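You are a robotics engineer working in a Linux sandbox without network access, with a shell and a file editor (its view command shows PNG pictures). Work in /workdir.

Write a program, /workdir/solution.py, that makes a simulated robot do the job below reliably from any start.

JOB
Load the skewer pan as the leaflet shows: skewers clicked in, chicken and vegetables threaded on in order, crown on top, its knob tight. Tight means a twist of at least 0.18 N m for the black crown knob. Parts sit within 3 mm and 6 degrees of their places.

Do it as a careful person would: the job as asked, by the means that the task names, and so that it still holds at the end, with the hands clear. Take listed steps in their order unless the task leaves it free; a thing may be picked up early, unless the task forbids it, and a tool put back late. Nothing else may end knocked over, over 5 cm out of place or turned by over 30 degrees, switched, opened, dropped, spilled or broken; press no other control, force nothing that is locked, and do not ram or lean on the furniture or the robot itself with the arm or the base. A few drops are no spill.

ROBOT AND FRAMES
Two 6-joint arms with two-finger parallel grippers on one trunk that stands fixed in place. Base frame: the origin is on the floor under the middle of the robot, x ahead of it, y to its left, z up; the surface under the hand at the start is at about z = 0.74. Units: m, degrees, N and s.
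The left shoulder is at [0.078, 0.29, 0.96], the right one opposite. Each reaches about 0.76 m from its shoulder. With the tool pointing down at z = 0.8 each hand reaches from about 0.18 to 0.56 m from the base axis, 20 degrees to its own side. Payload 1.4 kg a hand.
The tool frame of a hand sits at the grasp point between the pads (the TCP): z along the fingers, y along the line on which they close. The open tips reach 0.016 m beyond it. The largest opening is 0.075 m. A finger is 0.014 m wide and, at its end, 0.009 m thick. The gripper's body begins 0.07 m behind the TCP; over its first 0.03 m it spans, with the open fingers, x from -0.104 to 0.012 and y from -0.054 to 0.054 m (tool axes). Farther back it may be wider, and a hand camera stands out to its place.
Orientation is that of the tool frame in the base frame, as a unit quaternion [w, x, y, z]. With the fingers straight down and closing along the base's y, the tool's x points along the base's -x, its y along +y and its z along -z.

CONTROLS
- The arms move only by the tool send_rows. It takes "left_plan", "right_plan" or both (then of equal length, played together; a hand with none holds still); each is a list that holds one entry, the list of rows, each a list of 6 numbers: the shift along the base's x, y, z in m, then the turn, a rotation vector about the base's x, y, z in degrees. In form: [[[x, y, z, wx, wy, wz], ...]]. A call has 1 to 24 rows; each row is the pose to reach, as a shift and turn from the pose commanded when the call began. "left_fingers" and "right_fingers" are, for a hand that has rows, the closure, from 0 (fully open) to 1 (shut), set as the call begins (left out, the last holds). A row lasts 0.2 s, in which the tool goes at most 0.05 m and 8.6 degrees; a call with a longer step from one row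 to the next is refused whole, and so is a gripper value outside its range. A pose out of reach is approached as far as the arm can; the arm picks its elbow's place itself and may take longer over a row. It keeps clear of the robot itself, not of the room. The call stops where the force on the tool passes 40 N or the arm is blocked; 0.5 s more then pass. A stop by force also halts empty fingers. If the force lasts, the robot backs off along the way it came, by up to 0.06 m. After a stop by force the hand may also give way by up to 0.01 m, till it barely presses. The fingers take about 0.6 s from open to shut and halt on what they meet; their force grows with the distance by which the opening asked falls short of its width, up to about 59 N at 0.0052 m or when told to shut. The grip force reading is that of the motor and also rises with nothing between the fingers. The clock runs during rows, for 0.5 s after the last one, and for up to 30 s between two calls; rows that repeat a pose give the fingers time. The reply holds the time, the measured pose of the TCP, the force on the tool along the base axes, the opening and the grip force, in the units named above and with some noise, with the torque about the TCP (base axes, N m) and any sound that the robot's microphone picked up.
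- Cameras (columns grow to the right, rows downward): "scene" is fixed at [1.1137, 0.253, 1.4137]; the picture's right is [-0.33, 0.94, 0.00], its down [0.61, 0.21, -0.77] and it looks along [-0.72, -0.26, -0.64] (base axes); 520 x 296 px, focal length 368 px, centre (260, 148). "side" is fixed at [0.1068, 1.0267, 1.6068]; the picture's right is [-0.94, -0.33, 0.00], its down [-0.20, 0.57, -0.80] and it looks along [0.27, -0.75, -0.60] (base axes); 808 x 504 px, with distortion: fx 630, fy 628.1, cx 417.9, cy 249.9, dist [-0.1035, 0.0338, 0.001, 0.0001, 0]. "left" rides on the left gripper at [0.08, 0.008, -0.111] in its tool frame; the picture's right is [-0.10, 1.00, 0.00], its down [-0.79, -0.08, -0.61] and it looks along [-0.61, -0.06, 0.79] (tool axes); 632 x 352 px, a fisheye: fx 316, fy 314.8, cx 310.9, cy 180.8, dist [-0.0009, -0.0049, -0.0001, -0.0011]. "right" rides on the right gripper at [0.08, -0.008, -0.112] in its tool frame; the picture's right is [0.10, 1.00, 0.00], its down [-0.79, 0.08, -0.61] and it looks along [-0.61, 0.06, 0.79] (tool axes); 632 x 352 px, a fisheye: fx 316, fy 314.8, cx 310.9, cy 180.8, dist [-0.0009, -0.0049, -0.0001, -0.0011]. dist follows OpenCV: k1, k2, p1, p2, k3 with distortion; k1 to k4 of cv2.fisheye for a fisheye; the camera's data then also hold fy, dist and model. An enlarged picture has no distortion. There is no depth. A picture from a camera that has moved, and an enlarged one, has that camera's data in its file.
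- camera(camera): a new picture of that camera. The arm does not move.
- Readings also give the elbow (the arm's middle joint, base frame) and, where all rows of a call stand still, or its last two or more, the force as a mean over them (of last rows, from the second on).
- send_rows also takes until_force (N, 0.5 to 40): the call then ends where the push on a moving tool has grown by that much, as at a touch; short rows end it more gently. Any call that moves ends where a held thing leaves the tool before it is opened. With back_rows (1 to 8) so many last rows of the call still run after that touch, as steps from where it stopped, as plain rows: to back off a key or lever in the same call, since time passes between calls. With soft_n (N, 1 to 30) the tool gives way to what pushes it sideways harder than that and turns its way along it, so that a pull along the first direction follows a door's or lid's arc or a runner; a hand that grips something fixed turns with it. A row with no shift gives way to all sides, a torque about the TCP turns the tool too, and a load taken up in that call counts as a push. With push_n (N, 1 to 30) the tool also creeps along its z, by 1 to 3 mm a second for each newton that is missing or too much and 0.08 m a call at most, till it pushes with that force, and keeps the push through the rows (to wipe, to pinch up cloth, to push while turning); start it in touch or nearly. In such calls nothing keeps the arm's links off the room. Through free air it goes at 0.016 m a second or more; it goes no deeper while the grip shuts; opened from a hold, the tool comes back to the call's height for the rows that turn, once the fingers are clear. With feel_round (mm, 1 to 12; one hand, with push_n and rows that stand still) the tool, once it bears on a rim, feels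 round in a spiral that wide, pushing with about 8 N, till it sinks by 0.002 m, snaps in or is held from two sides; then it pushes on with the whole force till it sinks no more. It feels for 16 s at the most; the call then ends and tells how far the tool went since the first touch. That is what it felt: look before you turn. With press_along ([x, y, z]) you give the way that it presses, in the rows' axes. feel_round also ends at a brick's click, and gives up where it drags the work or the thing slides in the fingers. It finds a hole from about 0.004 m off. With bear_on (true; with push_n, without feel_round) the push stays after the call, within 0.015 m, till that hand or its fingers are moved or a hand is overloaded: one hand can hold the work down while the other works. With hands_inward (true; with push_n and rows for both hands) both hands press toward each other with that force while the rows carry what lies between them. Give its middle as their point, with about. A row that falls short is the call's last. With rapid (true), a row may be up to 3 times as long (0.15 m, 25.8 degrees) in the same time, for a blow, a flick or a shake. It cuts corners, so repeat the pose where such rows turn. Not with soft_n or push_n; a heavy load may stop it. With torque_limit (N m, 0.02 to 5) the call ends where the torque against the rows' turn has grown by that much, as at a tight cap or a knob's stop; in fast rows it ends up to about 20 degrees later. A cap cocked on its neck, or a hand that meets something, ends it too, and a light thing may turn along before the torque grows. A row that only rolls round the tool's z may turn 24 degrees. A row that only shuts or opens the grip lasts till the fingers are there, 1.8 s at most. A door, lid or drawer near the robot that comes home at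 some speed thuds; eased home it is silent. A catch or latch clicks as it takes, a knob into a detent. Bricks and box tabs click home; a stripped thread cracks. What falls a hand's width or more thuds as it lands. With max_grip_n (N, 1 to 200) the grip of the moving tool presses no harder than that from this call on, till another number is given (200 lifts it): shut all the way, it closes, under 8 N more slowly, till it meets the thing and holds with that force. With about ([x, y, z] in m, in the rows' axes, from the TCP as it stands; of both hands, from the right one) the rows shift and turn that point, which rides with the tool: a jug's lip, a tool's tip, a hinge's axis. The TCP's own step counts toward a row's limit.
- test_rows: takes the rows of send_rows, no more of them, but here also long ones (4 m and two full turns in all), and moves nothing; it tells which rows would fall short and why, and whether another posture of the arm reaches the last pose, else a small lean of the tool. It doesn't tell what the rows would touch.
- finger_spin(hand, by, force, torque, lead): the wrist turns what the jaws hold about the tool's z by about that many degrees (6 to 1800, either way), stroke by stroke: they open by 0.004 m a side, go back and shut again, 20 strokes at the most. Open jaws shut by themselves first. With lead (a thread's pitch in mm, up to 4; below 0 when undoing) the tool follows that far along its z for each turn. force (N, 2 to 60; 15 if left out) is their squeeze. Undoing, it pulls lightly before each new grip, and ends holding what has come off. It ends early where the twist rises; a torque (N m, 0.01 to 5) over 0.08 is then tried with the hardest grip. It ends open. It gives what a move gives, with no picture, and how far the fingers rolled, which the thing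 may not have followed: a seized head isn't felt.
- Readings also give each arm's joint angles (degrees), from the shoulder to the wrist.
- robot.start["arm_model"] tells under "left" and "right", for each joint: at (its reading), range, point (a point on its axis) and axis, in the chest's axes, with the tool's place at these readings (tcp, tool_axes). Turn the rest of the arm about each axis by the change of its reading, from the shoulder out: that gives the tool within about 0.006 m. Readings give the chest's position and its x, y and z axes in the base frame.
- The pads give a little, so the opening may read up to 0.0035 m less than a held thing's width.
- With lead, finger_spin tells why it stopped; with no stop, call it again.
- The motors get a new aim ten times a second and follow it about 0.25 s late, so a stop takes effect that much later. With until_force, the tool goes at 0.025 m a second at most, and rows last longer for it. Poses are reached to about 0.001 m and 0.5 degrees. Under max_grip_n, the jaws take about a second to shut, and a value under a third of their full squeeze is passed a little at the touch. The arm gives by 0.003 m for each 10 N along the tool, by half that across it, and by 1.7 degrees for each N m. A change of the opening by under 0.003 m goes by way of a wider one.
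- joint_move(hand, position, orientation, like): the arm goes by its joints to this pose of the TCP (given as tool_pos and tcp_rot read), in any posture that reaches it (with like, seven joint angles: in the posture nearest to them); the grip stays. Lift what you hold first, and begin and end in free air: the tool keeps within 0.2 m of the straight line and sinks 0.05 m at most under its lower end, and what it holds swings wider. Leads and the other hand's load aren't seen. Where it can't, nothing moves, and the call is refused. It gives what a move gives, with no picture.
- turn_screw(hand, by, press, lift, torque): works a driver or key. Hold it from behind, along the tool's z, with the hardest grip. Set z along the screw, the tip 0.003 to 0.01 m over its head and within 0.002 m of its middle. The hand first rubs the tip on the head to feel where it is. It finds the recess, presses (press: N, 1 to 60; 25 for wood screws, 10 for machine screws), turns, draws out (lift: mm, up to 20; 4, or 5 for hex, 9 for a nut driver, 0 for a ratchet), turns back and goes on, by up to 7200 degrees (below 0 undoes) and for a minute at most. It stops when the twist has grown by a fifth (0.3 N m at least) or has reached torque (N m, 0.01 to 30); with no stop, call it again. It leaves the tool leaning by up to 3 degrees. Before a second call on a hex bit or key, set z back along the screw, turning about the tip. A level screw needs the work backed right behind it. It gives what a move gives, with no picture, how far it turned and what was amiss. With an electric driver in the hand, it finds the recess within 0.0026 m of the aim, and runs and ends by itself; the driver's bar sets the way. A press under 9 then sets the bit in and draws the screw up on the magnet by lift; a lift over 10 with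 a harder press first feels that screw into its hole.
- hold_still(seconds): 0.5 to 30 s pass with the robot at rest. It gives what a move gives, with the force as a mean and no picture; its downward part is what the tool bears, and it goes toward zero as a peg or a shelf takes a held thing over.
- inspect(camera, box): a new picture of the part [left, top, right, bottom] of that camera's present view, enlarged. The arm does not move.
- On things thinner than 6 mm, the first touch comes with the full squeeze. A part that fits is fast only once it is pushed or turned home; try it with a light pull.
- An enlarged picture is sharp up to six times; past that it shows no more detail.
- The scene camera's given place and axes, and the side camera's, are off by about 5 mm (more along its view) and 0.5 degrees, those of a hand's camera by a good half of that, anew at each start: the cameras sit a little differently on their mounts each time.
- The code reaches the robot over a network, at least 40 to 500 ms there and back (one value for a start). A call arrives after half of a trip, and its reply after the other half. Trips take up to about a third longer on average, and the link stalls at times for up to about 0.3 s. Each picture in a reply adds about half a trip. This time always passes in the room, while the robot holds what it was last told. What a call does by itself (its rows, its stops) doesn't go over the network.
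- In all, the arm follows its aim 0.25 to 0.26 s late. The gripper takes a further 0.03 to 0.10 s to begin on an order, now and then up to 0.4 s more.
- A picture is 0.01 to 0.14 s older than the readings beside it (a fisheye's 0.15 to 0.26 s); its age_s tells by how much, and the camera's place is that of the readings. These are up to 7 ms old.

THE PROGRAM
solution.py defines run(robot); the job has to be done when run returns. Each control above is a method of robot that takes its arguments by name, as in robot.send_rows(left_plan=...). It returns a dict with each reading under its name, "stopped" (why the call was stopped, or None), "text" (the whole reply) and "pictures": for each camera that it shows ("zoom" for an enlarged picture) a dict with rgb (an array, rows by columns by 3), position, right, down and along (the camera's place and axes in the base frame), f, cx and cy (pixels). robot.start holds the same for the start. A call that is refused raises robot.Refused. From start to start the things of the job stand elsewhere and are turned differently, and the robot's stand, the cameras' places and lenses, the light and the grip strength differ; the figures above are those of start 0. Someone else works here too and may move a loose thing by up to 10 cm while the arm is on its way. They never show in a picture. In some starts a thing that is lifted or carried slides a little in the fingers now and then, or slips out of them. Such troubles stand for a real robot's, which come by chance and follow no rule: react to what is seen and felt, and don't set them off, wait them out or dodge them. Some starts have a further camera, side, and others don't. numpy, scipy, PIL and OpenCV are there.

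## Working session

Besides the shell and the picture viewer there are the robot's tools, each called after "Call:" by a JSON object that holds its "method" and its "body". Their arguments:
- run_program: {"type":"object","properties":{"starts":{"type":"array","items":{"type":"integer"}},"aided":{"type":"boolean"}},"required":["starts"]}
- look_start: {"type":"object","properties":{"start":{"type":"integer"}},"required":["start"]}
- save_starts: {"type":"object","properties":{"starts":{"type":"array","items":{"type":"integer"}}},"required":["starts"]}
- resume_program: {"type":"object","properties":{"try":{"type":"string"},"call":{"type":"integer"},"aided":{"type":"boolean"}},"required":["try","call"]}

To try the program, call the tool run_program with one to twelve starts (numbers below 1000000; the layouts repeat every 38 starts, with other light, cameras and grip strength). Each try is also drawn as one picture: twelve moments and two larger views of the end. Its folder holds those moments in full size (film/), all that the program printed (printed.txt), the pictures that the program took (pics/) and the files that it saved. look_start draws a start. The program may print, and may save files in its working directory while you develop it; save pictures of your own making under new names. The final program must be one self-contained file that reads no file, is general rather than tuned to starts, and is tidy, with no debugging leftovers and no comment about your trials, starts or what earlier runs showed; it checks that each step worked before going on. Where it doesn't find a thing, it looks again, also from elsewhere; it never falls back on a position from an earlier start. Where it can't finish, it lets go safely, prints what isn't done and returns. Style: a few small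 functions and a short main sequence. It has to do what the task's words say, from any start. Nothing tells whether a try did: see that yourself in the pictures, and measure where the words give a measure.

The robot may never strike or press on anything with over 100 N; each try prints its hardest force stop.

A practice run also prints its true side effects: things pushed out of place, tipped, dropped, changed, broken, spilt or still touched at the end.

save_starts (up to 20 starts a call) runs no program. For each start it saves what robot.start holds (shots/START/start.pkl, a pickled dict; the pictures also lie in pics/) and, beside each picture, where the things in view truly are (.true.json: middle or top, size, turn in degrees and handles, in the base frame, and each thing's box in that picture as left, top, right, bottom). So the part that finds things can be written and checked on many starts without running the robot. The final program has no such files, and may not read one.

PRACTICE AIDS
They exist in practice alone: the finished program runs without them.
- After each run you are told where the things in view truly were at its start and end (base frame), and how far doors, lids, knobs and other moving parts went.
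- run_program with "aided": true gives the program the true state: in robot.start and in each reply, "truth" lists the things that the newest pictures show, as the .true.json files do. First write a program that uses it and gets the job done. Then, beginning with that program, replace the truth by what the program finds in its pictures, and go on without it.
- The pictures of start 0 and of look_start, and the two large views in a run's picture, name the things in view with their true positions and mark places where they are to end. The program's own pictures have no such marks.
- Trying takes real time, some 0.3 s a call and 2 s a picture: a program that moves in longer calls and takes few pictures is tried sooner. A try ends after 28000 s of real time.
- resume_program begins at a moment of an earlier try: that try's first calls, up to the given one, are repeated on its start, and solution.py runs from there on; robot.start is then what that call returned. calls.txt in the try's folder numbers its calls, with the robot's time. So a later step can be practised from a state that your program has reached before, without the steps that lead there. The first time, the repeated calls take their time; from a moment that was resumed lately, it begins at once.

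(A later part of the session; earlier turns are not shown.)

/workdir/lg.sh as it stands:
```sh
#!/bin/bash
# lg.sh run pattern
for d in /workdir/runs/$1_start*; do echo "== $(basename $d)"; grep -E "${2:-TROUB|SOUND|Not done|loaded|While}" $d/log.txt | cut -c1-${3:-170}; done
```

Call:
{"method": "run_program", "body": {"starts": [24,25,26,27,28,29,31,32,33,17,18,20], "aided": true}}

```text
start 24: the program ran to its end; ended at 1561 s after 904 calls; force stops 0; side effects: none; picture: runs/040_start24/film.png
truly, at the start (base frame, m): skewer pan middle [0.462, -0.258, 0.821], turned -79.0 degrees; squash round middle [0.423, 0.157, 0.761], turned 145.0 degrees; chicken chunk middle [0.154, 0.129, 0.751], turned -54.0 degrees; courgette round middle [0.609, 0.185, 0.751], turned 38.0 degrees; carrot round middle [0.319, 0.143, 0.761], turned -65.0 degrees; courgette round middle [0.528, 0.29, 0.751], turned 30.0 degrees; chicken chunk middle [0.207, 0.314, 0.751], turned 121.0 degrees; courgette round middle [0.517, 0.042, 0.751], turned 54.0 degrees; squash round middle [0.31, 0.223, 0.761], turned 40.0 degrees; carrot round middle [0.367, 0.082, 0.761], turned -48.0 degrees; chicken chunk middle [0.235, 0.168, 0.761], turned 121.0 degrees; carrot round middle [0.179, -0.075, 0.751], turned 14.0 degrees; squash round middle [0.567, -0.056, 0.751], turned 119.0 degrees; three-armed crown middle [0.238, -0.412, 0.749], turned -86.0 degrees; steel skewer middle [0.285, -0.108, 0.823], turned -82.0 degrees; steel skewer middle [0.291, -0.152, 0.823], turned -82.0 degrees
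truly, at the end (base frame, m): skewer pan middle [0.462, -0.258, 0.821], turned -79.0 degrees; squash round middle [0.419, 0.147, 0.761], turned 143.0 degrees; chicken chunk middle [0.154, 0.129, 0.751], turned -54.0 degrees; courgette round middle [0.516, -0.213, 0.828], turned -6.0 degrees; carrot round middle [0.435, -0.283, 0.828], turned 175.0 degrees; courgette round middle [0.415, -0.179, 0.806], turned -106.0 degrees; chicken chunk middle [0.415, -0.178, 0.784], turned 20.0 degrees; courgette round middle [0.435, -0.283, 0.784], turned 50.0 degrees; squash round middle [0.516, -0.214, 0.784], turned -32.0 degrees; carrot round middle [0.516, -0.214, 0.806], turned -61.0 degrees; chicken chunk middle [0.436, -0.284, 0.806], turned 133.0 degrees; carrot round middle [0.179, -0.075, 0.751], turned 14.0 degrees; squash round middle [0.415, -0.179, 0.828], turned 74.0 degrees; three-armed crown middle [0.238, -0.412, 0.749], turned -86.0 degrees; steel skewer middle [0.415, -0.178, 0.823], turned -114.0 degrees; steel skewer middle [0.435, -0.284, 0.823], turned -129.0 degrees

start 25: the program ran to its end; ended at 2462 s after 1059 calls; force stops 0; side effects: none; picture: runs/040_start25/film.png
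truly, at the start (base frame, m): skewer pan middle [0.63, -0.162, 0.821], turned -87.0 degrees; squash round middle [0.388, 0.042, 0.751], turned 77.0 degrees; chicken chunk middle [0.459, 0.362, 0.761], turned 139.0 degrees; courgette round middle [0.591, 0.316, 0.761], turned -132.0 degrees; carrot round middle [0.553, 0.199, 0.761], turned 123.0 degrees; courgette round middle [0.578, 0.016, 0.751], turned -90.0 degrees; chicken chunk middle [0.71, 0.378, 0.751], turned 94.0 degrees; courgette round middle [0.76, 0.3, 0.751], turned 172.0 degrees; squash round middle [0.466, 0.085, 0.761], turned -103.0 degrees; carrot round middle [0.698, 0.06, 0.751], turned -26.0 degrees; chicken chunk middle [0.504, 0.291, 0.761], turned -7.0 degrees; carrot round middle [0.371, 0.292, 0.751], turned -127.0 degrees; squash round middle [0.621, 0.174, 0.761], turned 16.0 degrees; three-armed crown middle [0.448, -0.291, 0.749], turned 85.0 degrees; steel skewer middle [0.42, -0.055, 0.823], turned -97.0 degrees; steel skewer middle [0.415, -0.1, 0.823], turned -97.0 degrees
truly, at the end (base frame, m): skewer pan middle [0.579, -0.169, 0.821], turned -38.0 degrees; squash round middle [0.59, -0.099, 0.784], turned 48.0 degrees; chicken chunk middle [0.576, -0.206, 0.806], turned -10.0 degrees; courgette round middle [0.491, -0.139, 0.806], turned 141.0 degrees; carrot round middle [0.553, 0.199, 0.761], turned 123.0 degrees; courgette round middle [0.576, -0.206, 0.784], turned -56.0 degrees; chicken chunk middle [0.71, 0.378, 0.751], turned 94.0 degrees; courgette round middle [0.76, 0.3, 0.751], turned 172.0 degrees; squash round middle [0.466, 0.085, 0.761], turned -103.0 degrees; carrot round middle [0.698, 0.06, 0.751], turned -26.0 degrees; chicken chunk middle [0.491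, -0.139, 0.784], turned -77.0 degrees; carrot round middle [0.591, -0.099, 0.806], turned -155.0 degrees; squash round middle [0.621, 0.174, 0.761], turned 16.0 degrees; three-armed crown middle [0.448, -0.291, 0.749], turned 85.0 degrees; steel skewer middle [0.491, -0.14, 0.823], turned -50.0 degrees; steel skewer middle [0.576, -0.206, 0.823], turned -170.0 degrees

start 26: the program ran to its end; ended at 3522 s after 1627 calls; force stops 0; side effects: none; picture: runs/040_start26/film.png
truly, at the start (base frame, m): skewer pan middle [0.539, -0.066, 0.821], turned -87.0 degrees; squash round middle [0.503, 0.146, 0.761], turned -6.0 degrees; chicken chunk middle [0.561, 0.286, 0.751], turned -5.0 degrees; courgette round middle [0.485, 0.284, 0.761], turned -3.0 degrees; carrot round middle [0.554, 0.449, 0.751], turned -41.0 degrees; courgette round middle [0.602, 0.15, 0.751], turned -66.0 degrees; chicken chunk middle [0.29, 0.314, 0.757], turned 53.0 degrees; courgette round middle [0.675, 0.461, 0.751], turned -146.0 degrees; squash round middle [0.305, 0.225, 0.761], turned -32.0 degrees; carrot round middle [0.355, 0.342, 0.761], turned 16.0 degrees; chicken chunk middle [0.393, 0.463, 0.751], turned 88.0 degrees; carrot round middle [0.35, 0.396, 0.761], turned 72.0 degrees; squash round middle [0.613, 0.37, 0.751], turned 135.0 degrees; three-armed crown middle [0.342, -0.235, 0.749], turned -79.0 degrees; steel skewer middle [0.354, -0.01, 0.823], turned -120.0 degrees; steel skewer middle [0.332, -0.049, 0.823], turned -120.0 degrees
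truly, at the end (base frame, m): skewer pan middle [0.474, -0.13, 0.821], turned -87.0 degrees; squash round middle [0.534, -0.094, 0.784], turned -55.0 degrees; chicken chunk middle [0.533, -0.092, 0.85], turned -79.0 degrees; courgette round middle [0.444, -0.152, 0.784], turned -60.0 degrees; carrot round middle [0.534, -0.092, 0.806], turned -85.0 degrees; courgette round middle [0.534, -0.093, 0.828], turned -172.0 degrees; chicken chunk middle [0.289, 0.316, 0.757], turned 56.0 degrees; courgette round middle [0.438, -0.043, 0.806], turned 96.0 degrees; squash round middle [0.437, -0.045, 0.828], turned -30.0 degrees; carrot round middle [0.443, -0.152, 0.828], turned -26.0 degrees; chicken chunk middle [0.438, -0.043, 0.784], turned -34.0 degrees; carrot round middle [0.444, -0.152, 0.806], turned -28.0 degrees; squash round middle [0.613, 0.37, 0.751], turned 135.0 degrees; three-armed crown middle [0.342, -0.235, 0.749], turned -79.0 degrees; steel skewer middle [0.438, -0.044, 0.823], turned -150.0 degrees; steel skewer middle [0.444, -0.151, 0.823], turned -179.0 degrees

start 27: the program ran to its end; ended at 2062 s after 981 calls; force stops 0; side effects: none; picture: runs/040_start27/film.png
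truly, at the start (base frame, m): skewer pan middle [0.543, -0.173, 0.821], turned -95.0 degrees; squash round middle [0.619, 0.083, 0.751], turned 58.0 degrees; chicken chunk middle [0.276, 0.217, 0.751], turned -10.0 degrees; courgette round middle [0.471, 0.353, 0.751], turned 132.0 degrees; carrot round middle [0.379, 0.04, 0.761], turned 177.0 degrees; courgette round middle [0.349, 0.196, 0.761], turned -119.0 degrees; chicken chunk middle [0.313, 0.098, 0.761], turned -54.0 degrees; courgette round middle [0.611, 0.174, 0.751], turned -48.0 degrees; squash round middle [0.369, -0.012, 0.757], turned -89.0 degrees; carrot round middle [0.3, -0.03, 0.751], turned 89.0 degrees; chicken chunk middle [0.309, 0.362, 0.751], turned 121.0 degrees; carrot round middle [0.463, 0.183, 0.761], turned -123.0 degrees; squash round middle [0.427, 0.114, 0.761], turned -149.0 degrees; three-armed crown middle [0.345, -0.331, 0.749], turned -85.0 degrees; steel skewer middle [0.361, -0.117, 0.823], turned -87.0 degrees; steel skewer middle [0.364, -0.162, 0.823], turned -87.0 degrees
truly, at the end (base frame, m): skewer pan middle [0.506, -0.216, 0.821], turned -76.0 degrees; squash round middle [0.454, -0.139, 0.828], turned -18.0 degrees; chicken chunk middle [0.558, -0.169, 0.85], turned -115.0 degrees; courgette round middle [0.455, -0.138, 0.806], turned 9.0 degrees; carrot round middle [0.557, -0.168, 0.806], turned 87.0 degrees; courgette round middle [0.48, -0.243, 0.784], turned -134.0 degrees; chicken chunk middle [0.454, -0.139, 0.784], turned -159.0 degrees; courgette round middle [0.557, -0.169, 0.828], turned -144.0 degrees; squash round middle [0.481, -0.242, 0.85], turned -53.0 degrees; carrot round middle [0.48, -0.242, 0.828], turned -2.0 degrees; chicken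 chunk middle [0.481, -0.243, 0.806], turned 76.0 degrees; carrot round middle [0.454, -0.139, 0.85], turned 162.0 degrees; squash round middle [0.557, -0.168, 0.784], turned 149.0 degrees; three-armed crown middle [0.512, -0.18, 0.884], turned -76.0 degrees; steel skewer middle [0.455, -0.139, 0.823], turned -117.0 degrees; steel skewer middle [0.48, -0.243, 0.823], turned -116.0 degrees

start 28: the program ran to its end; ended at 2186 s after 1024 calls; force stops 0; side effects: none; picture: runs/040_start28/film.png
truly, at the start (base frame, m): skewer pan middle [0.533, -0.185, 0.821], turned -83.0 degrees; squash round middle [0.592, 0.112, 0.751], turned -95.0 degrees; chicken chunk middle [0.297, 0.275, 0.757], turned -143.0 degrees; courgette round middle [0.261, 0.111, 0.751], turned -103.0 degrees; carrot round middle [0.602, 0.027, 0.751], turned 137.0 degrees; courgette round middle [0.579, 0.174, 0.751], turned 90.0 degrees; chicken chunk middle [0.482, 0.232, 0.761], turned -7.0 degrees; courgette round middle [0.455, 0.02, 0.761], turned -7.0 degrees; squash round middle [0.327, 0.003, 0.757], turned 176.0 degrees; carrot round middle [0.632, 0.248, 0.751], turned -174.0 degrees; chicken chunk middle [0.444, 0.366, 0.751], turned 77.0 degrees; carrot round middle [0.293, 0.349, 0.751], turned -82.0 degrees; squash round middle [0.441, 0.126, 0.761], turned -99.0 degrees; three-armed crown middle [0.336, -0.306, 0.749], turned -95.0 degrees; steel skewer middle [0.305, -0.091, 0.823], turned -77.0 degrees; steel skewer middle [0.315, -0.135, 0.823], turned -77.0 degrees
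truly, at the end (base frame, m): skewer pan middle [0.497, -0.18, 0.821], turned -78.0 degrees; squash round middle [0.471, -0.206, 0.85], turned -110.0 degrees; chicken chunk middle [0.551, -0.133, 0.85], turned -178.0 degrees; courgette round middle [0.449, -0.101, 0.806], turned 77.0 degrees; carrot round middle [0.472, -0.207, 0.828], turned 94.0 degrees; courgette round middle [0.552, -0.134, 0.828], turned 74.0 degrees; chicken chunk middle [0.449, -0.101, 0.784], turned -99.0 degrees; courgette round middle [0.471, -0.206, 0.784], turned -8.0 degrees; squash round middle [0.449, -0.101, 0.828], turned 5.0 degrees; carrot round middle [0.551, -0.133, 0.806], turned 144.0 degrees; chicken chunk middle [0.471, -0.205, 0.806], turned 3.0 degrees; carrot round middle [0.448, -0.102, 0.85], turned -129.0 degrees; squash round middle [0.551, -0.134, 0.784], turned -112.0 degrees; three-armed crown middle [0.505, -0.145, 0.884], turned -78.0 degrees; steel skewer middle [0.449, -0.101, 0.823], turned -122.0 degrees; steel skewer middle [0.471, -0.206, 0.823], turned -123.0 degrees

start 29: the program ran to its end; ended at 2160 s after 1079 calls; force stops 0; side effects: none; picture: runs/040_start29/film.png
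truly, at the start (base frame, m): skewer pan middle [0.491, -0.021, 0.821], turned -88.0 degrees; squash round middle [0.263, 0.292, 0.761], turned -117.0 degrees; chicken chunk middle [0.329, 0.381, 0.761], turned 168.0 degrees; courgette round middle [0.284, 0.507, 0.751], turned 83.0 degrees; carrot round middle [0.242, 0.115, 0.751], turned -49.0 degrees; courgette round middle [0.365, 0.514, 0.751], turned 128.0 degrees; chicken chunk middle [0.561, 0.416, 0.751], turned 169.0 degrees; courgette round middle [0.312, 0.196, 0.761], turned 139.0 degrees; squash round middle [0.561, 0.177, 0.751], turned -148.0 degrees; carrot round middle [0.464, 0.523, 0.751], turned -11.0 degrees; chicken chunk middle [0.487, 0.385, 0.761], turned 0.0 degrees; carrot round middle [0.226, 0.396, 0.751], turned 62.0 degrees; squash round middle [0.448, 0.238, 0.761], turned -80.0 degrees; three-armed crown middle [0.277, -0.178, 0.749], turned -89.0 degrees; steel skewer middle [0.325, 0.024, 0.823], turned -115.0 degrees; steel skewer middle [0.306, -0.017, 0.823], turned -115.0 degrees
truly, at the end (base frame, m): skewer pan middle [0.463, -0.055, 0.821], turned -86.0 degrees; squash round middle [0.432, -0.077, 0.85], turned -178.0 degrees; chicken chunk middle [0.433, -0.077, 0.806], turned 133.0 degrees; courgette round middle [0.521, -0.017, 0.828], turned -70.0 degrees; carrot round middle [0.521, -0.017, 0.806], turned -113.0 degrees; courgette round middle [0.425, 0.03, 0.806], turned 79.0 degrees; chicken chunk middle [0.521, -0.017, 0.85], turned 45.0 degrees; courgette round middle [0.433, -0.077, 0.784], turned 107.0 degrees; squash round middle [0.522, -0.017, 0.784], turned 152.0 degrees; carrot round middle [0.432, -0.077, 0.828], turned -82.0 degrees; chicken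 chunk middle [0.426, 0.031, 0.784], turned 8.0 degrees; carrot round middle [0.426, 0.03, 0.85], turned 16.0 degrees; squash round middle [0.426, 0.03, 0.828], turned -127.0 degrees; three-armed crown middle [0.475, -0.021, 0.884], turned -87.0 degrees; steel skewer middle [0.522, -0.017, 0.823], turned -148.0 degrees; steel skewer middle [0.426, 0.03, 0.823], turned -118.0 degrees

start 31: the program ran to its end; ended at 3340 s after 1579 calls; force stops 0; side effects: none; picture: runs/040_start31/film.png
truly, at the start (base frame, m): skewer pan middle [0.614, -0.133, 0.821], turned -80.0 degrees; squash round middle [0.494, 0.206, 0.761], turned -80.0 degrees; chicken chunk middle [0.539, 0.382, 0.756], turned -143.0 degrees; courgette round middle [0.438, -0.04, 0.751], turned -85.0 degrees; carrot round middle [0.332, 0.002, 0.751], turned -81.0 degrees; courgette round middle [0.39, 0.258, 0.761], turned 89.0 degrees; chicken chunk middle [0.43, 0.338, 0.761], turned -121.0 degrees; courgette round middle [0.567, 0.296, 0.761], turned 36.0 degrees; squash round middle [0.531, 0.073, 0.761], turned 176.0 degrees; carrot round middle [0.676, 0.212, 0.751], turned -141.0 degrees; chicken chunk middle [0.6, 0.185, 0.757], turned 0.0 degrees; carrot round middle [0.694, 0.091, 0.751], turned -75.0 degrees; squash round middle [0.317, 0.224, 0.751], turned 32.0 degrees; three-armed crown middle [0.39, -0.307, 0.749], turned -176.0 degrees; steel skewer middle [0.371, -0.094, 0.823], turned -102.0 degrees; steel skewer middle [0.361, -0.138, 0.823], turned -102.0 degrees
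truly, at the end (base frame, m): skewer pan middle [0.54, -0.204, 0.821], turned -50.0 degrees; squash round middle [0.528, -0.239, 0.85], turned 174.0 degrees; chicken chunk middle [0.566, -0.138, 0.85], turned 59.0 degrees; courgette round middle [0.529, -0.239, 0.784], turned -158.0 degrees; carrot round middle [0.565, -0.139, 0.806], turned -104.0 degrees; courgette round middle [0.46, -0.157, 0.806], turned 22.0 degrees; chicken chunk middle [0.529, -0.24, 0.806], turned 108.0 degrees; courgette round middle [0.566, -0.138, 0.828], turned -33.0 degrees; squash round middle [0.566, -0.138, 0.784], turned 150.0 degrees; carrot round middle [0.459, -0.158, 0.85], turned 176.0 degrees; chicken chunk middle [0.46, -0.157, 0.784], turned -53.0 degrees; carrot round middle [0.529, -0.24, 0.828], turned 174.0 degrees; squash round middle [0.459, -0.158, 0.828], turned -19.0 degrees; three-armed crown middle [0.52, -0.193, 0.884], turned -170.0 degrees; steel skewer middle [0.529, -0.24, 0.823], turned -170.0 degrees; steel skewer middle [0.46, -0.157, 0.823], turned -80.0 degrees

start 32: the program ran to its end; ended at 2254 s after 1043 calls; force stops 0; side effects: none; picture: runs/040_start32/film.png
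truly, at the start (base frame, m): skewer pan middle [0.552, -0.064, 0.821], turned -80.0 degrees; squash round middle [0.258, 0.413, 0.751], turned -46.0 degrees; chicken chunk middle [0.295, -0.046, 0.751], turned -78.0 degrees; courgette round middle [0.486, 0.169, 0.761], turned 7.0 degrees; carrot round middle [0.358, 0.307, 0.761], turned -176.0 degrees; courgette round middle [0.266, 0.244, 0.751], turned 97.0 degrees; chicken chunk middle [0.331, 0.459, 0.751], turned -95.0 degrees; courgette round middle [0.446, 0.249, 0.761], turned 71.0 degrees; squash round middle [0.592, 0.162, 0.751], turned 149.0 degrees; carrot round middle [0.274, 0.167, 0.751], turned 176.0 degrees; chicken chunk middle [0.433, 0.39, 0.761], turned -163.0 degrees; carrot round middle [0.333, 0.24, 0.761], turned 84.0 degrees; squash round middle [0.611, 0.312, 0.751], turned 135.0 degrees; three-armed crown middle [0.34, -0.162, 0.749], turned -90.0 degrees; steel skewer middle [0.387, 0.064, 0.823], turned -95.0 degrees; steel skewer middle [0.383, 0.019, 0.823], turned -95.0 degrees
truly, at the end (base frame, m): skewer pan middle [0.486, -0.088, 0.821], turned -123.0 degrees; squash round middle [0.449, -0.089, 0.85], turned -150.0 degrees; chicken chunk middle [0.506, 0.002, 0.784], turned -79.0 degrees; courgette round middle [0.449, -0.088, 0.784], turned -11.0 degrees; carrot round middle [0.506, 0.002, 0.85], turned 95.0 degrees; courgette round middle [0.556, -0.093, 0.828], turned -69.0 degrees; chicken chunk middle [0.557, -0.094, 0.85], turned 37.0 degrees; courgette round middle [0.507, 0.003, 0.806], turned -33.0 degrees; squash round middle [0.507, 0.002, 0.828], turned 117.0 degrees; carrot round middle [0.556, -0.094, 0.806], turned -64.0 degrees; chicken chunk middle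 [0.45, -0.089, 0.806], turned 153.0 degrees; carrot round middle [0.449, -0.089, 0.828], turned 53.0 degrees; squash round middle [0.557, -0.093, 0.784], turned 42.0 degrees; three-armed crown middle [0.516, -0.068, 0.884], turned -122.0 degrees; steel skewer middle [0.449, -0.089, 0.823], turned 174.0 degrees; steel skewer middle [0.556, -0.093, 0.823], turned -125.0 degrees

start 33: the program ran to its end; ended at 2144 s after 985 calls; force stops 0; side effects: none; picture: runs/040_start33/film.png
truly, at the start (base frame, m): skewer pan middle [0.493, -0.008, 0.821], turned -87.0 degrees; squash round middle [0.358, 0.189, 0.761], turned -75.0 degrees; chicken chunk middle [0.441, 0.514, 0.751], turned 74.0 degrees; courgette round middle [0.374, 0.44, 0.761], turned 127.0 degrees; carrot round middle [0.247, 0.499, 0.751], turned -138.0 degrees; courgette round middle [0.319, 0.512, 0.751], turned -22.0 degrees; chicken chunk middle [0.299, 0.413, 0.761], turned -8.0 degrees; courgette round middle [0.266, 0.196, 0.761], turned 168.0 degrees; squash round middle [0.534, 0.195, 0.751], turned 117.0 degrees; carrot round middle [0.501, 0.365, 0.756], turned -9.0 degrees; chicken chunk middle [0.608, 0.331, 0.751], turned 28.0 degrees; carrot round middle [0.438, 0.217, 0.761], turned 0.0 degrees; squash round middle [0.38, 0.331, 0.761], turned 151.0 degrees; three-armed crown middle [0.283, -0.173, 0.749], turned 105.0 degrees; steel skewer middle [0.262, 0.113, 0.823], turned -93.0 degrees; steel skewer middle [0.26, 0.068, 0.823], turned -93.0 degrees
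truly, at the end (base frame, m): skewer pan middle [0.425, -0.029, 0.821], turned -92.0 degrees; squash round middle [0.488, 0.003, 0.784], turned -92.0 degrees; chicken chunk middle [0.397, 0.06, 0.784], turned 60.0 degrees; courgette round middle [0.398, 0.06, 0.806], turned 110.0 degrees; carrot round middle [0.398, 0.06, 0.85], turned 163.0 degrees; courgette round middle [0.488, 0.002, 0.828], turned -113.0 degrees; chicken chunk middle [0.489, 0.003, 0.85], turned -81.0 degrees; courgette round middle [0.394, -0.048, 0.784], turned 124.0 degrees; squash round middle [0.393, -0.048, 0.85], turned 102.0 degrees; carrot round middle [0.489, 0.002, 0.806], turned -91.0 degrees; chicken chunk middle [0.393, -0.047, 0.806], turned -16.0 degrees; carrot round middle [0.393, -0.048, 0.828], turned -16.0 degrees; squash round middle [0.397, 0.06, 0.828], turned 167.0 degrees; three-armed crown middle [0.418, -0.008, 0.884], turned 148.0 degrees; steel skewer middle [0.393, -0.048, 0.823], turned 177.0 degrees; steel skewer middle [0.397, 0.059, 0.823], turned -152.0 degrees

start 17: the program ran to its end; ended at 1546 s after 849 calls; force stops 0; side effects: sk block on the floor; picture: runs/040_start17/film.png
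truly, at the start (base frame, m): skewer pan middle [0.574, -0.285, 0.821], turned -89.0 degrees; squash round middle [0.481, 0.102, 0.761], turned 63.0 degrees; chicken chunk middle [0.337, 0.251, 0.751], turned 134.0 degrees; courgette round middle [0.515, -0.019, 0.761], turned -38.0 degrees; carrot round middle [0.652, -0.06, 0.751], turned -33.0 degrees; courgette round middle [0.386, -0.141, 0.751], turned 121.0 degrees; chicken chunk middle [0.636, 0.018, 0.751], turned -17.0 degrees; courgette round middle [0.406, 0.041, 0.761], turned -7.0 degrees; squash round middle [0.317, 0.009, 0.751], turned -41.0 degrees; carrot round middle [0.649, 0.124, 0.751], turned -30.0 degrees; chicken chunk middle [0.425, 0.24, 0.751], turned 81.0 degrees; carrot round middle [0.451, -0.034, 0.761], turned 171.0 degrees; squash round middle [0.526, 0.266, 0.751], turned 37.0 degrees; three-armed crown middle [0.401, -0.421, 0.749], turned -88.0 degrees; steel skewer middle [0.425, -0.216, 0.823], turned -93.0 degrees; steel skewer middle [0.422, -0.261, 0.823], turned -93.0 degrees
truly, at the end (base frame, m): skewer pan middle [0.323, -0.289, 0.821], turned -128.0 degrees; squash round middle [0.392, -0.301, 0.784], turned -49.0 degrees; chicken chunk middle [0.352, -0.202, 0.784], turned 41.0 degrees; courgette round middle [0.353, -0.202, 0.806], turned -153.0 degrees; carrot round middle [0.287, -0.286, 0.828], turned -88.0 degrees; courgette round middle [0.287, -0.287, 0.784], turned 56.0 degrees; chicken chunk middle [0.393, -0.301, 0.85], turned -89.0 degrees; courgette round middle [0.393, -0.302, 0.828], turned -62.0 degrees; squash round middle [0.352, -0.202, 0.828], turned -28.0 degrees; carrot round middle [0.352, -0.202, 0.85], turned -158.0 degrees; chicken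 chunk middle [0.287, -0.286, 0.806], turned 92.0 degrees; carrot round middle [0.393, -0.301, 0.806], turned 132.0 degrees; squash round middle [0.286, -0.286, 0.85], turned 18.0 degrees; three-armed crown middle [0.356, -0.272, 0.884], turned -128.0 degrees; steel skewer middle [0.393, -0.301, 0.823], turned 116.0 degrees; steel skewer middle [0.352, -0.202, 0.823], turned 178.0 degrees

start 18: the program ran to its end; ended at 1762 s after 949 calls; force stops 0; side effects: none; picture: runs/040_start18/film.png
truly, at the start (base frame, m): skewer pan middle [0.558, -0.188, 0.821], turned -96.0 degrees; squash round middle [0.353, -0.031, 0.751], turned 3.0 degrees; chicken chunk middle [0.605, 0.273, 0.751], turned -128.0 degrees; courgette round middle [0.551, 0.183, 0.757], turned -4.0 degrees; carrot round middle [0.667, 0.038, 0.751], turned 177.0 degrees; courgette round middle [0.259, -0.019, 0.751], turned 130.0 degrees; chicken chunk middle [0.433, 0.243, 0.761], turned -30.0 degrees; courgette round middle [0.423, 0.366, 0.751], turned -159.0 degrees; squash round middle [0.399, 0.047, 0.761], turned 142.0 degrees; carrot round middle [0.359, 0.186, 0.761], turned 61.0 degrees; chicken chunk middle [0.268, 0.354, 0.751], turned -93.0 degrees; carrot round middle [0.513, 0.311, 0.761], turned -19.0 degrees; squash round middle [0.284, 0.238, 0.751], turned 40.0 degrees; three-armed crown middle [0.296, -0.317, 0.749], turned 23.0 degrees; steel skewer middle [0.354, -0.106, 0.823], turned -92.0 degrees; steel skewer middle [0.352, -0.151, 0.823], turned -92.0 degrees
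truly, at the end (base frame, m): skewer pan middle [0.489, -0.19, 0.821], turned -109.0 degrees; squash round middle [0.487, -0.097, 0.828], turned -12.0 degrees; chicken chunk middle [0.487, -0.097, 0.784], turned -158.0 degrees; courgette round middle [0.487, -0.098, 0.806], turned -15.0 degrees; carrot round middle [0.487, -0.097, 0.85], turned 153.0 degrees; courgette round middle [0.452, -0.199, 0.784], turned 85.0 degrees; chicken chunk middle [0.454, -0.199, 0.806], turned -76.0 degrees; courgette round middle [0.558, -0.178, 0.828], turned 67.0 degrees; squash round middle [0.558, -0.178, 0.784], turned 112.0 degrees; carrot round middle [0.558, -0.177, 0.806], turned 17.0 degrees; chicken chunk middle [0.559, -0.177, 0.85], turned 118.0 degrees; carrot round middle [0.452, -0.199, 0.828], turned -65.0 degrees; squash round middle [0.453, -0.199, 0.85], turned -24.0 degrees; three-armed crown middle [0.487, -0.168, 0.884], turned 131.0 degrees; steel skewer middle [0.558, -0.178, 0.823], turned -180.0 degrees; steel skewer middle [0.487, -0.097, 0.823], turned -136.0 degrees

start 20: the program ran to its end; ended at 2502 s after 1149 calls; force stops 0; side effects: none; picture: runs/040_start20/film.png
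truly, at the start (base frame, m): skewer pan middle [0.413, -0.183, 0.821], turned -90.0 degrees; squash round middle [0.328, 0.062, 0.761], turned -108.0 degrees; chicken chunk middle [0.223, 0.375, 0.751], turned 93.0 degrees; courgette round middle [0.228, 0.126, 0.761], turned -118.0 degrees; carrot round middle [0.57, 0.378, 0.751], turned 81.0 degrees; courgette round middle [0.312, -0.012, 0.751], turned -3.0 degrees; chicken chunk middle [0.173, 0.255, 0.751], turned -84.0 degrees; courgette round middle [0.498, 0.05, 0.751], turned 80.0 degrees; squash round middle [0.322, 0.222, 0.761], turned 18.0 degrees; carrot round middle [0.194, -0.061, 0.751], turned -75.0 degrees; chicken chunk middle [0.248, 0.308, 0.761], turned 28.0 degrees; carrot round middle [0.377, 0.325, 0.757], turned 9.0 degrees; squash round middle [0.523, 0.286, 0.751], turned 19.0 degrees; three-armed crown middle [0.214, -0.327, 0.749], turned 173.0 degrees; steel skewer middle [0.225, -0.12, 0.823], turned -93.0 degrees; steel skewer middle [0.223, -0.164, 0.823], turned -93.0 degrees
truly, at the end (base frame, m): skewer pan middle [0.413, -0.183, 0.821], turned -90.0 degrees; squash round middle [0.475, -0.15, 0.784], turned -150.0 degrees; chicken chunk middle [0.382, -0.203, 0.806], turned 30.0 degrees; courgette round middle [0.474, -0.15, 0.828], turned -147.0 degrees; carrot round middle [0.474, -0.149, 0.806], turned 7.0 degrees; courgette round middle [0.382, -0.096, 0.806], turned 14.0 degrees; chicken chunk middle [0.476, -0.149, 0.85], turned -179.0 degrees; courgette round middle [0.382, -0.203, 0.784], turned 69.0 degrees; squash round middle [0.382, -0.096, 0.828], turned -58.0 degrees; carrot round middle [0.194, -0.061, 0.751], turned -75.0 degrees; chicken chunk middle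 [0.382, -0.096, 0.784], turned -76.0 degrees; carrot round middle [0.382, -0.203, 0.828], turned -102.0 degrees; squash round middle [0.523, 0.286, 0.751], turned 19.0 degrees; three-armed crown middle [0.214, -0.327, 0.749], turned 173.0 degrees; steel skewer middle [0.475, -0.15, 0.823], turned 179.0 degrees; steel skewer middle [0.382, -0.096, 0.823], turned 177.0 degrees
```

```bash
cd /workdir; ./lg.sh 040 "TROUB|Not done|loaded|While|wanted|found \[|clutch [0-9]" 150
```

```text
== 040_start17
TROUBLE Looking again, as no skewer is found within reach
plan clutch 15.0 [(30, 0)]
  wanted [ 496.7 -282.1  740.0] -87.0 t 356.2 p [ 587.7 -307.6  863.5] F [1.6, 0.9, 6.3] gap 0.0115 []
  found [ 495.9 -280.3  740.0] -91.2 t 386.4 p [ 350.3 -278.8 1000.5] F [8.9, -1.4, 3.7] gap 0.0337 []
TROUBLE Looking again, as the skewer is not where it was
TROUBLE Looking again, as the pan is not where it was
TROUBLE Looking again, as the right arm was stopped: stopped in row 8 (right hand): the arm was blocked; the commanded pose is now the measured one
TROUBLE Looking again, as the right arm was stopped: stopped in row 6 (right hand): the arm was blocked; the commanded pose is now the measured one
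TROUBLE Looking again, as the right arm was stopped: stopped in row 5 (right hand): the arm was blocked; the commanded pose is now the measured one
TROUBLE Looking again, as the right arm was stopped: stopped in row 3 (right hand): the held thing left the tool; the commanded pose is now the measur
Not done: knob, tight
== 040_start18
plan clutch 14.1 [(25, 45)]
  wanted [ 502.9 -155.2  740.0] 263.9 t 196.9 p [ 560.1 -154.0  866.4] F [0.5, 0.0, 5.6] gap 0.0114 []
  found [ 500.3 -156.8  740.0] -108.6 t 229.0 p [ 362.2 -192.5 1001.2] F [6.9, 1.7, 4.3] gap 0.0337 []
The pan is loaded.
== 040_start20
TROUBLE Looking again, as the courgette is not where it was
TROUBLE Looking again, as the fingers do not get round the chicken
TROUBLE Looking again, as the chicken is not where it was
TROUBLE Looking again, as the chicken is not where it was
TROUBLE Looking again, as no carrot is found within reach
TROUBLE Looking again, as no carrot is found within reach
TROUBLE Looking again, as no carrot is found within reach
TROUBLE Looking again, as no carrot is found within reach
TROUBLE Looking again, as no carrot is found within reach
Not done: carrot on skewer 3, squash on skewer 1, crown, knob, tight
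== 040_start24
TROUBLE Looking again, as the chicken is not where it was
TROUBLE Looking again, as the chicken is not where it was
TROUBLE Looking again, as the chicken is not where it was
TROUBLE Looking again, as the chicken is not where it was
TROUBLE Looking again, as the chicken is not where it was
Not done: chicken on skewer 2, squash on skewer 1, carrot on skewer 3, crown, knob, tight
== 040_start25
plan clutch 3.1 [(20, -45)]
  wanted [ 560.4 -135.0  740.0] 320.2 t 156.2 p [ 561.1 -188.0  765.5] F [-0.1, -0.5, 5.9] gap 0.0097 []
  found [ 599.7 -147.4  740.0] -66.1 t 195.8 p [ 420.9 -173.1 1001.0] F [-9.0, -5.1, -5.2] gap 0.0316 []
plan clutch 5.3 [(20, -30)]
  wanted [ 561.2 -133.3  740.0] -21.0 t 211.3 p [ 548.4 -229.3  765.4] F [0.6, -0.7, 7.1] gap 0.0097 []
  found [ 612.4 -144.4  740.0] -49.9 t 250.4 p [ 419.3 -171.3 1000.5] F [-9.4, -5.1, -4.0] gap 0.0324 []
plan clutch 6.6 [(25, -30)]
  wanted [ 563.4 -132.9  740.0] -20.0 t 264.8 p [ 561.4 -223.8  765.2] F [-1.8, 0.2, 7.5] gap 0.0091 []
  found [ 615.1 -146.7  740.0] -46.8 t 302.5 p [ 420.7 -170.1  998.5] F [-9.8, -5.5, -4.2] gap 0.033 []
TROUBLE Looking again, as no skewer is found within reach
plan clutch 7.4 [(20, -15)]
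  wanted [ 556.9 -135.5  740.0] -17.5 t 450.4 p [ 587.6 -238.6  764.4] F [-0.2, 0.7, 6.6] gap 0.0096 []
  found [ 613.0 -145.9  740.0] -47.3 t 488.4 p [ 414.4 -171.7 1000.4] F [-9.1, -4.4, -4.2] gap 0.0333 []
plan clutch 8.4 [(20, -30)]
  wanted [ 553.5 -130.8  740.0] -17.2 t 502.7 p [ 561.7 -225.2  764.2] F [-3.6, -0.8, 7.2] gap 0.0093 []
  found [ 611.8 -146.5  740.0] -47.4 t 541.3 p [ 413.1 -169.6 1000.8] F [-8.3, -4.7, -5.1] gap 0.0329 []
plan clutch 8.4 [(25, -30)]
  wanted [ 553.1 -130.3  740.0] -17.2 t 556.7 p [ 561.7 -225.5  764.6] F [-1.4, 0.4, 7.3] gap 0.0095 []
  found [ 608.8 -145.8  740.0] -48.6 t 595.5 p [ 410.2 -171.0 1000.3] F [-8.5, -5.0, -4.9] gap 0.0328 []
TROUBLE Looking again, as no skewer is found within reach
plan clutch 6.9 [(-10, -90)]
  wanted [ 561.0 -131.7  740.0] -18.3 t 809.3 p [ 515.9 -144.7  762.5] F [-2.9, -2.0, 5.3] gap 0.0095 []
  found [ 578.9 -144.2  740.0] -25.7 t 850.8 p [ 417.7 -172.3 1000.0] F [-8.7, -4.8, -4.6] gap 0.0292 []
plan clutch 14.6 [(30, 30)]
  wanted [ 553.4 -130.9  740.0] -25.6 t 863.8 p [ 573.7 -147.7  860.8] F [-1.2, 0.3, 4.6] gap 0.0113 []
  found [ 554.1 -145.3  740.0] -37.1 t 899.5 p [ 409.9 -169.8  998.8] F [-7.6, -4.0, -3.7] gap 0.0333 []
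TROUBLE Looking again, as no courgette is found within reach
TROUBLE Looking again, as no courgette is found within reach
TROUBLE Looking again, as no courgette is found within reach
TROUBLE Looking again, as no courgette is found within reach
TROUBLE Looking again, as no courgette is found within reach
Not done: courgette on skewer 2, carrot on skewer 1, squash on skewer 3, chicken on skewer 2, squash on skewer 1, carrot on skewer 3, crown, knob, tig
== 040_start26
plan clutch 13.2 [(30, 30)]
TROUBLE Looking again, as the pan is not where it was
plan clutch 15.0 [(35, 30)]
  wanted [474.1 -99.0 740.0] -84.3 t 671.2 p [533.6 -37.1 866.2] F [-2.9, -0.8, 4.2] gap 0.0112 []
  found [471.9 -98.6 740.0] -86.2 t 707.5 p [ 341.0 -149.3  999.4] F [8.3, 4.0, 4.5] gap 0.0336 []
TROUBLE Looking again, as the courgette does not go on
TROUBLE Looking again, as no carrot is found within reach
TROUBLE Looking again, as no carrot is found within reach
TROUBLE Looking again, as no carrot is found within reach
TROUBLE Looking again, as no carrot is found within reach
TROUBLE Looking again, as no carrot is found within reach
Not done: carrot on skewer 3, squash on skewer 1, crown, knob, tight
== 040_start27
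plan clutch 14.9 [(25, 15)]
  wanted [ 510.5 -198.9  740.0] 265.1 t 240.4 p [ 546.0 -142.6  865.0] F [-2.2, 0.1, 3.7] gap 0.0116 []
  found [ 499.8 -185.5  740.0] -75.8 t 277.1 p [ 367.5 -222.6  999.8] F [7.8, 0.8, 3.7] gap 0.0336 []
TROUBLE Looking again, as the courgette is not where it was
The pan is loaded.
== 040_start28
plan clutch 13.8 [(20, 15)]
  wanted [ 488.9 -154.0  740.0] 276.3 t 189.1 p [ 522.9 -156.5  864.9] F [3.1, 2.2, 5.8] gap 0.0113 []
  found [ 490.6 -150.7  740.0] -78.3 t 221.4 p [ 348.6 -192.2 1000.3] F [7.8, 1.3, 4.1] gap 0.0337 []
TROUBLE Looking again, as the squash is not where it was
The pan is loaded.
== 040_start29
plan clutch 14.8 [(25, 30)]
TROUBLE Looking again, as the fingers are in the way of something
plan clutch 14.8 [(25, 30)]
  wanted [453.1 -27.3 740.0] -88.6 t 321.5 p [487.9  16.5 866.7] F [-1.3, -1.9, 5.0] gap 0.0116 []
  found [452.4 -24.0 740.0] -83.0 t 358.0 p [ 329.0 -105.4 1002.0] F [1.5, -0.3, 4.2] gap 0.0333 []
TROUBLE Looking again, as the carrot is not where it was
The pan is loaded.
== 040_start31
plan clutch 12.5 [(10, -60)]
  wanted [ 521.1 -174.4  740.0] 325.8 t 207.9 p [ 522.4 -139.4  762.2] F [-2.2, 0.0, 5.2] gap 0.0087 []
  found [ 539.9 -178.1  740.0] -41.1 t 252.3 p [ 379.8 -204.8  998.9] F [-0.6, -2.7, 2.9] gap 0.0283 []
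TROUBLE Looking again, as the chicken does not go on
plan clutch 14.1 [(20, 15)]
  wanted [ 514.0 -164.0  740.0] -42.3 t 1539.6 p [ 535.9 -182.5  865.7] F [-0.2, 0.8, 4.1] gap 0.0113 []
  found [ 525.4 -173.5  740.0] -52.5 t 1576.1 p [ 372.7 -199.3 1000.5] F [-1.0, -2.3, 3.2] gap 0.0332 []
TROUBLE Looking again, as the chicken has turned in the fingers
TROUBLE Looking again, as the chicken has turned in the fingers
TROUBLE Looking again, as the right arm does not reach [ 0.5 -0.2  1.0]
TROUBLE Looking again, as the pan is not where it was
TROUBLE Looking again, as the knob does not go on
The pan is loaded.
== 040_start32
plan clutch 14.3 [(30, 45)]
  wanted [516.3 -82.9 740.0] 235.7 t 179.0 p [616.2 -91.7 764.9] F [-7.0, -1.7, 3.9] gap 0.009 []
  found [508.3 -52.2 740.0] -121.2 t 218.7 p [ 383.9 -137.3 1000.0] F [-7.1, -6.1, -5.0] gap 0.0284 []
TROUBLE Looking again, as the pan is not where it was
TROUBLE Looking again, as the pan is not where it was
TROUBLE Looking again, as the pan is not where it was
TROUBLE Looking again, as the pan is not where it was
TROUBLE Looking again, as the pan is not where it was
TROUBLE Looking again, as the pan is not where it was
TROUBLE Looking again, as the pan is not where it was
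Not done: tight
== 040_start33
plan clutch 14.8 [(30, 30)]
  wanted [429.2   7.9 740.0] 272.5 t 209.4 p [491.5  25.9 865.8] F [1.7, 3.7, 5.2] gap 0.0115 []
  found [429.5   6.0 740.0] -91.3 t 246.8 p [ 313.4  -79.1 1000.5] F [7.4, 5.3, 3.8] gap 0.0334 []
The pan is loaded.
```

```bash
cd /workdir; grep -E "STEP|TROUB|plan|PARTS|wanted|found \[|drag|SOUND|votes" runs/040_start17/log.txt | cut -c1-260 | head -40; cat runs/040_start17/printed.txt | tail -20
```

```text
  votes [0.9 0.4 4.7] t 36.8 p [ 438.0 -260.4 1000.6] F [-9.9, -2.2, -4.3] gap 0.0751 []
PARTS 19 ['cour 0.85 t2 2', 'crow 0.83 t0 15', 'skew 0.72 t0 1', 'cour 0.85 t0 7', 'cour 0.84 t0 7', 'carr 0.84 t2 5', 'squa 0.87 t2 10', 'chic 0.80 t1 4', 'carr 0.82 t3 6', 'knob 0.78 t0 [ 575.0 -115.0]', 'bloc 0.95 t0 [ 422.0 -256.0]', 'skew 0.96 t0 4', 'ske
plan pass right [(25, 60)]
plan put [550.0  60.0 750.0] [(40, 30)]
STEP skewer 2 194.0
TROUBLE Looking again, as no skewer is found within reach
  votes [4.9 0.1 0.3] t 229.8 p [ 427.0 -259.4  999.0] F [-8.6, -2.9, -4.7] gap 0.0537 []
PARTS 19 ['boar 0.74 t0 [478.0  66.0]', 'crow 0.82 t0 17', 'skew 0.86 t0 2', 'skew 0.93 t0 1', 'skew 0.89 t0 42', 'cour 0.75 t4 3', 'cour 0.80 t0 4', 'chic 0.79 t3 6', 'squa 0.82 t2 7', 'carr 0.83 t3 3', 'chic 0.82 t0 5', 'carr 0.84 t2 5', 'knob 0.72 t0 [552.0
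plan clutch 15.0 [(30, 0)]
  wanted [ 496.7 -282.1  740.0] -87.0 t 356.2 p [ 587.7 -307.6  863.5] F [1.6, 0.9, 6.3] gap 0.0115 []
  drag t 364.1 err [-1.2  1.2 -0.7] [-0.3 -3.7 -1.1] F [14.7, -3.4, -7.6] gap 0.0115 []
  votes [3.3 0.0 0.4] t 386.4 p [ 350.3 -278.8 1000.5] F [8.9, -1.4, 3.7] gap 0.0337 []
  found [ 495.9 -280.3  740.0] -91.2 t 386.4 p [ 350.3 -278.8 1000.5] F [8.9, -1.4, 3.7] gap 0.0337 []
STEP skewer 2 386.4
plan skewer 11.3 [(20, 90)]
TROUBLE Looking again, as the skewer is not where it was
  votes [3.5 0.0 0.5] t 416.0 p [ 348.4 -278.4 1000.2] F [7.5, -0.8, 3.4] gap 0.0305 []
PARTS 19 ['boar 0.74 t0 [478.0  66.0]', 'cour 0.88 t1 1', 'carr 0.84 t1 2', 'crow 0.80 t0 15', 'cour 0.83 t3 4', 'cour 0.81 t0 3', 'chic 0.80 t4 5', 'carr 0.89 t2 2', 'bloc 0.77 t0 [ 377.0 -244.0]', 'knob 0.73 t0 [553.0  65.0]', 'skew 0.94 t0 1', 'skew 0.97 t0
STEP skewer 2 467.9
plan skewer 11.3 [(20, 75)]
plan deliver [(20, -30)]
   SOUND 307 ['heard: snap']
STEP skewer 3 552.0
plan skewer 13.5 [(10, 60)]
plan deliver [(10, 15)]
   SOUND 330 ['heard: snap']
STEP skewer 1 588.6
plan skewer 14.3 [(10, 0)]
plan deliver [(10, -15)]
   SOUND 353 ['heard: snap']
STEP squash on skewer 2 624.0
plan squash 12.8 [(30, 45)]
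plan deliver [(30, -30)]
STEP chicken on skewer 3 675.3
plan chicken 10.4 [(35, 60)]
plan deliver [(36, 0)]
STEP courgette on skewer 1 726.6
plan courgette 13.1 [(10, 75)]
plan deliver [(10, 45)]
STEP carrot on skewer 2 773.5
```

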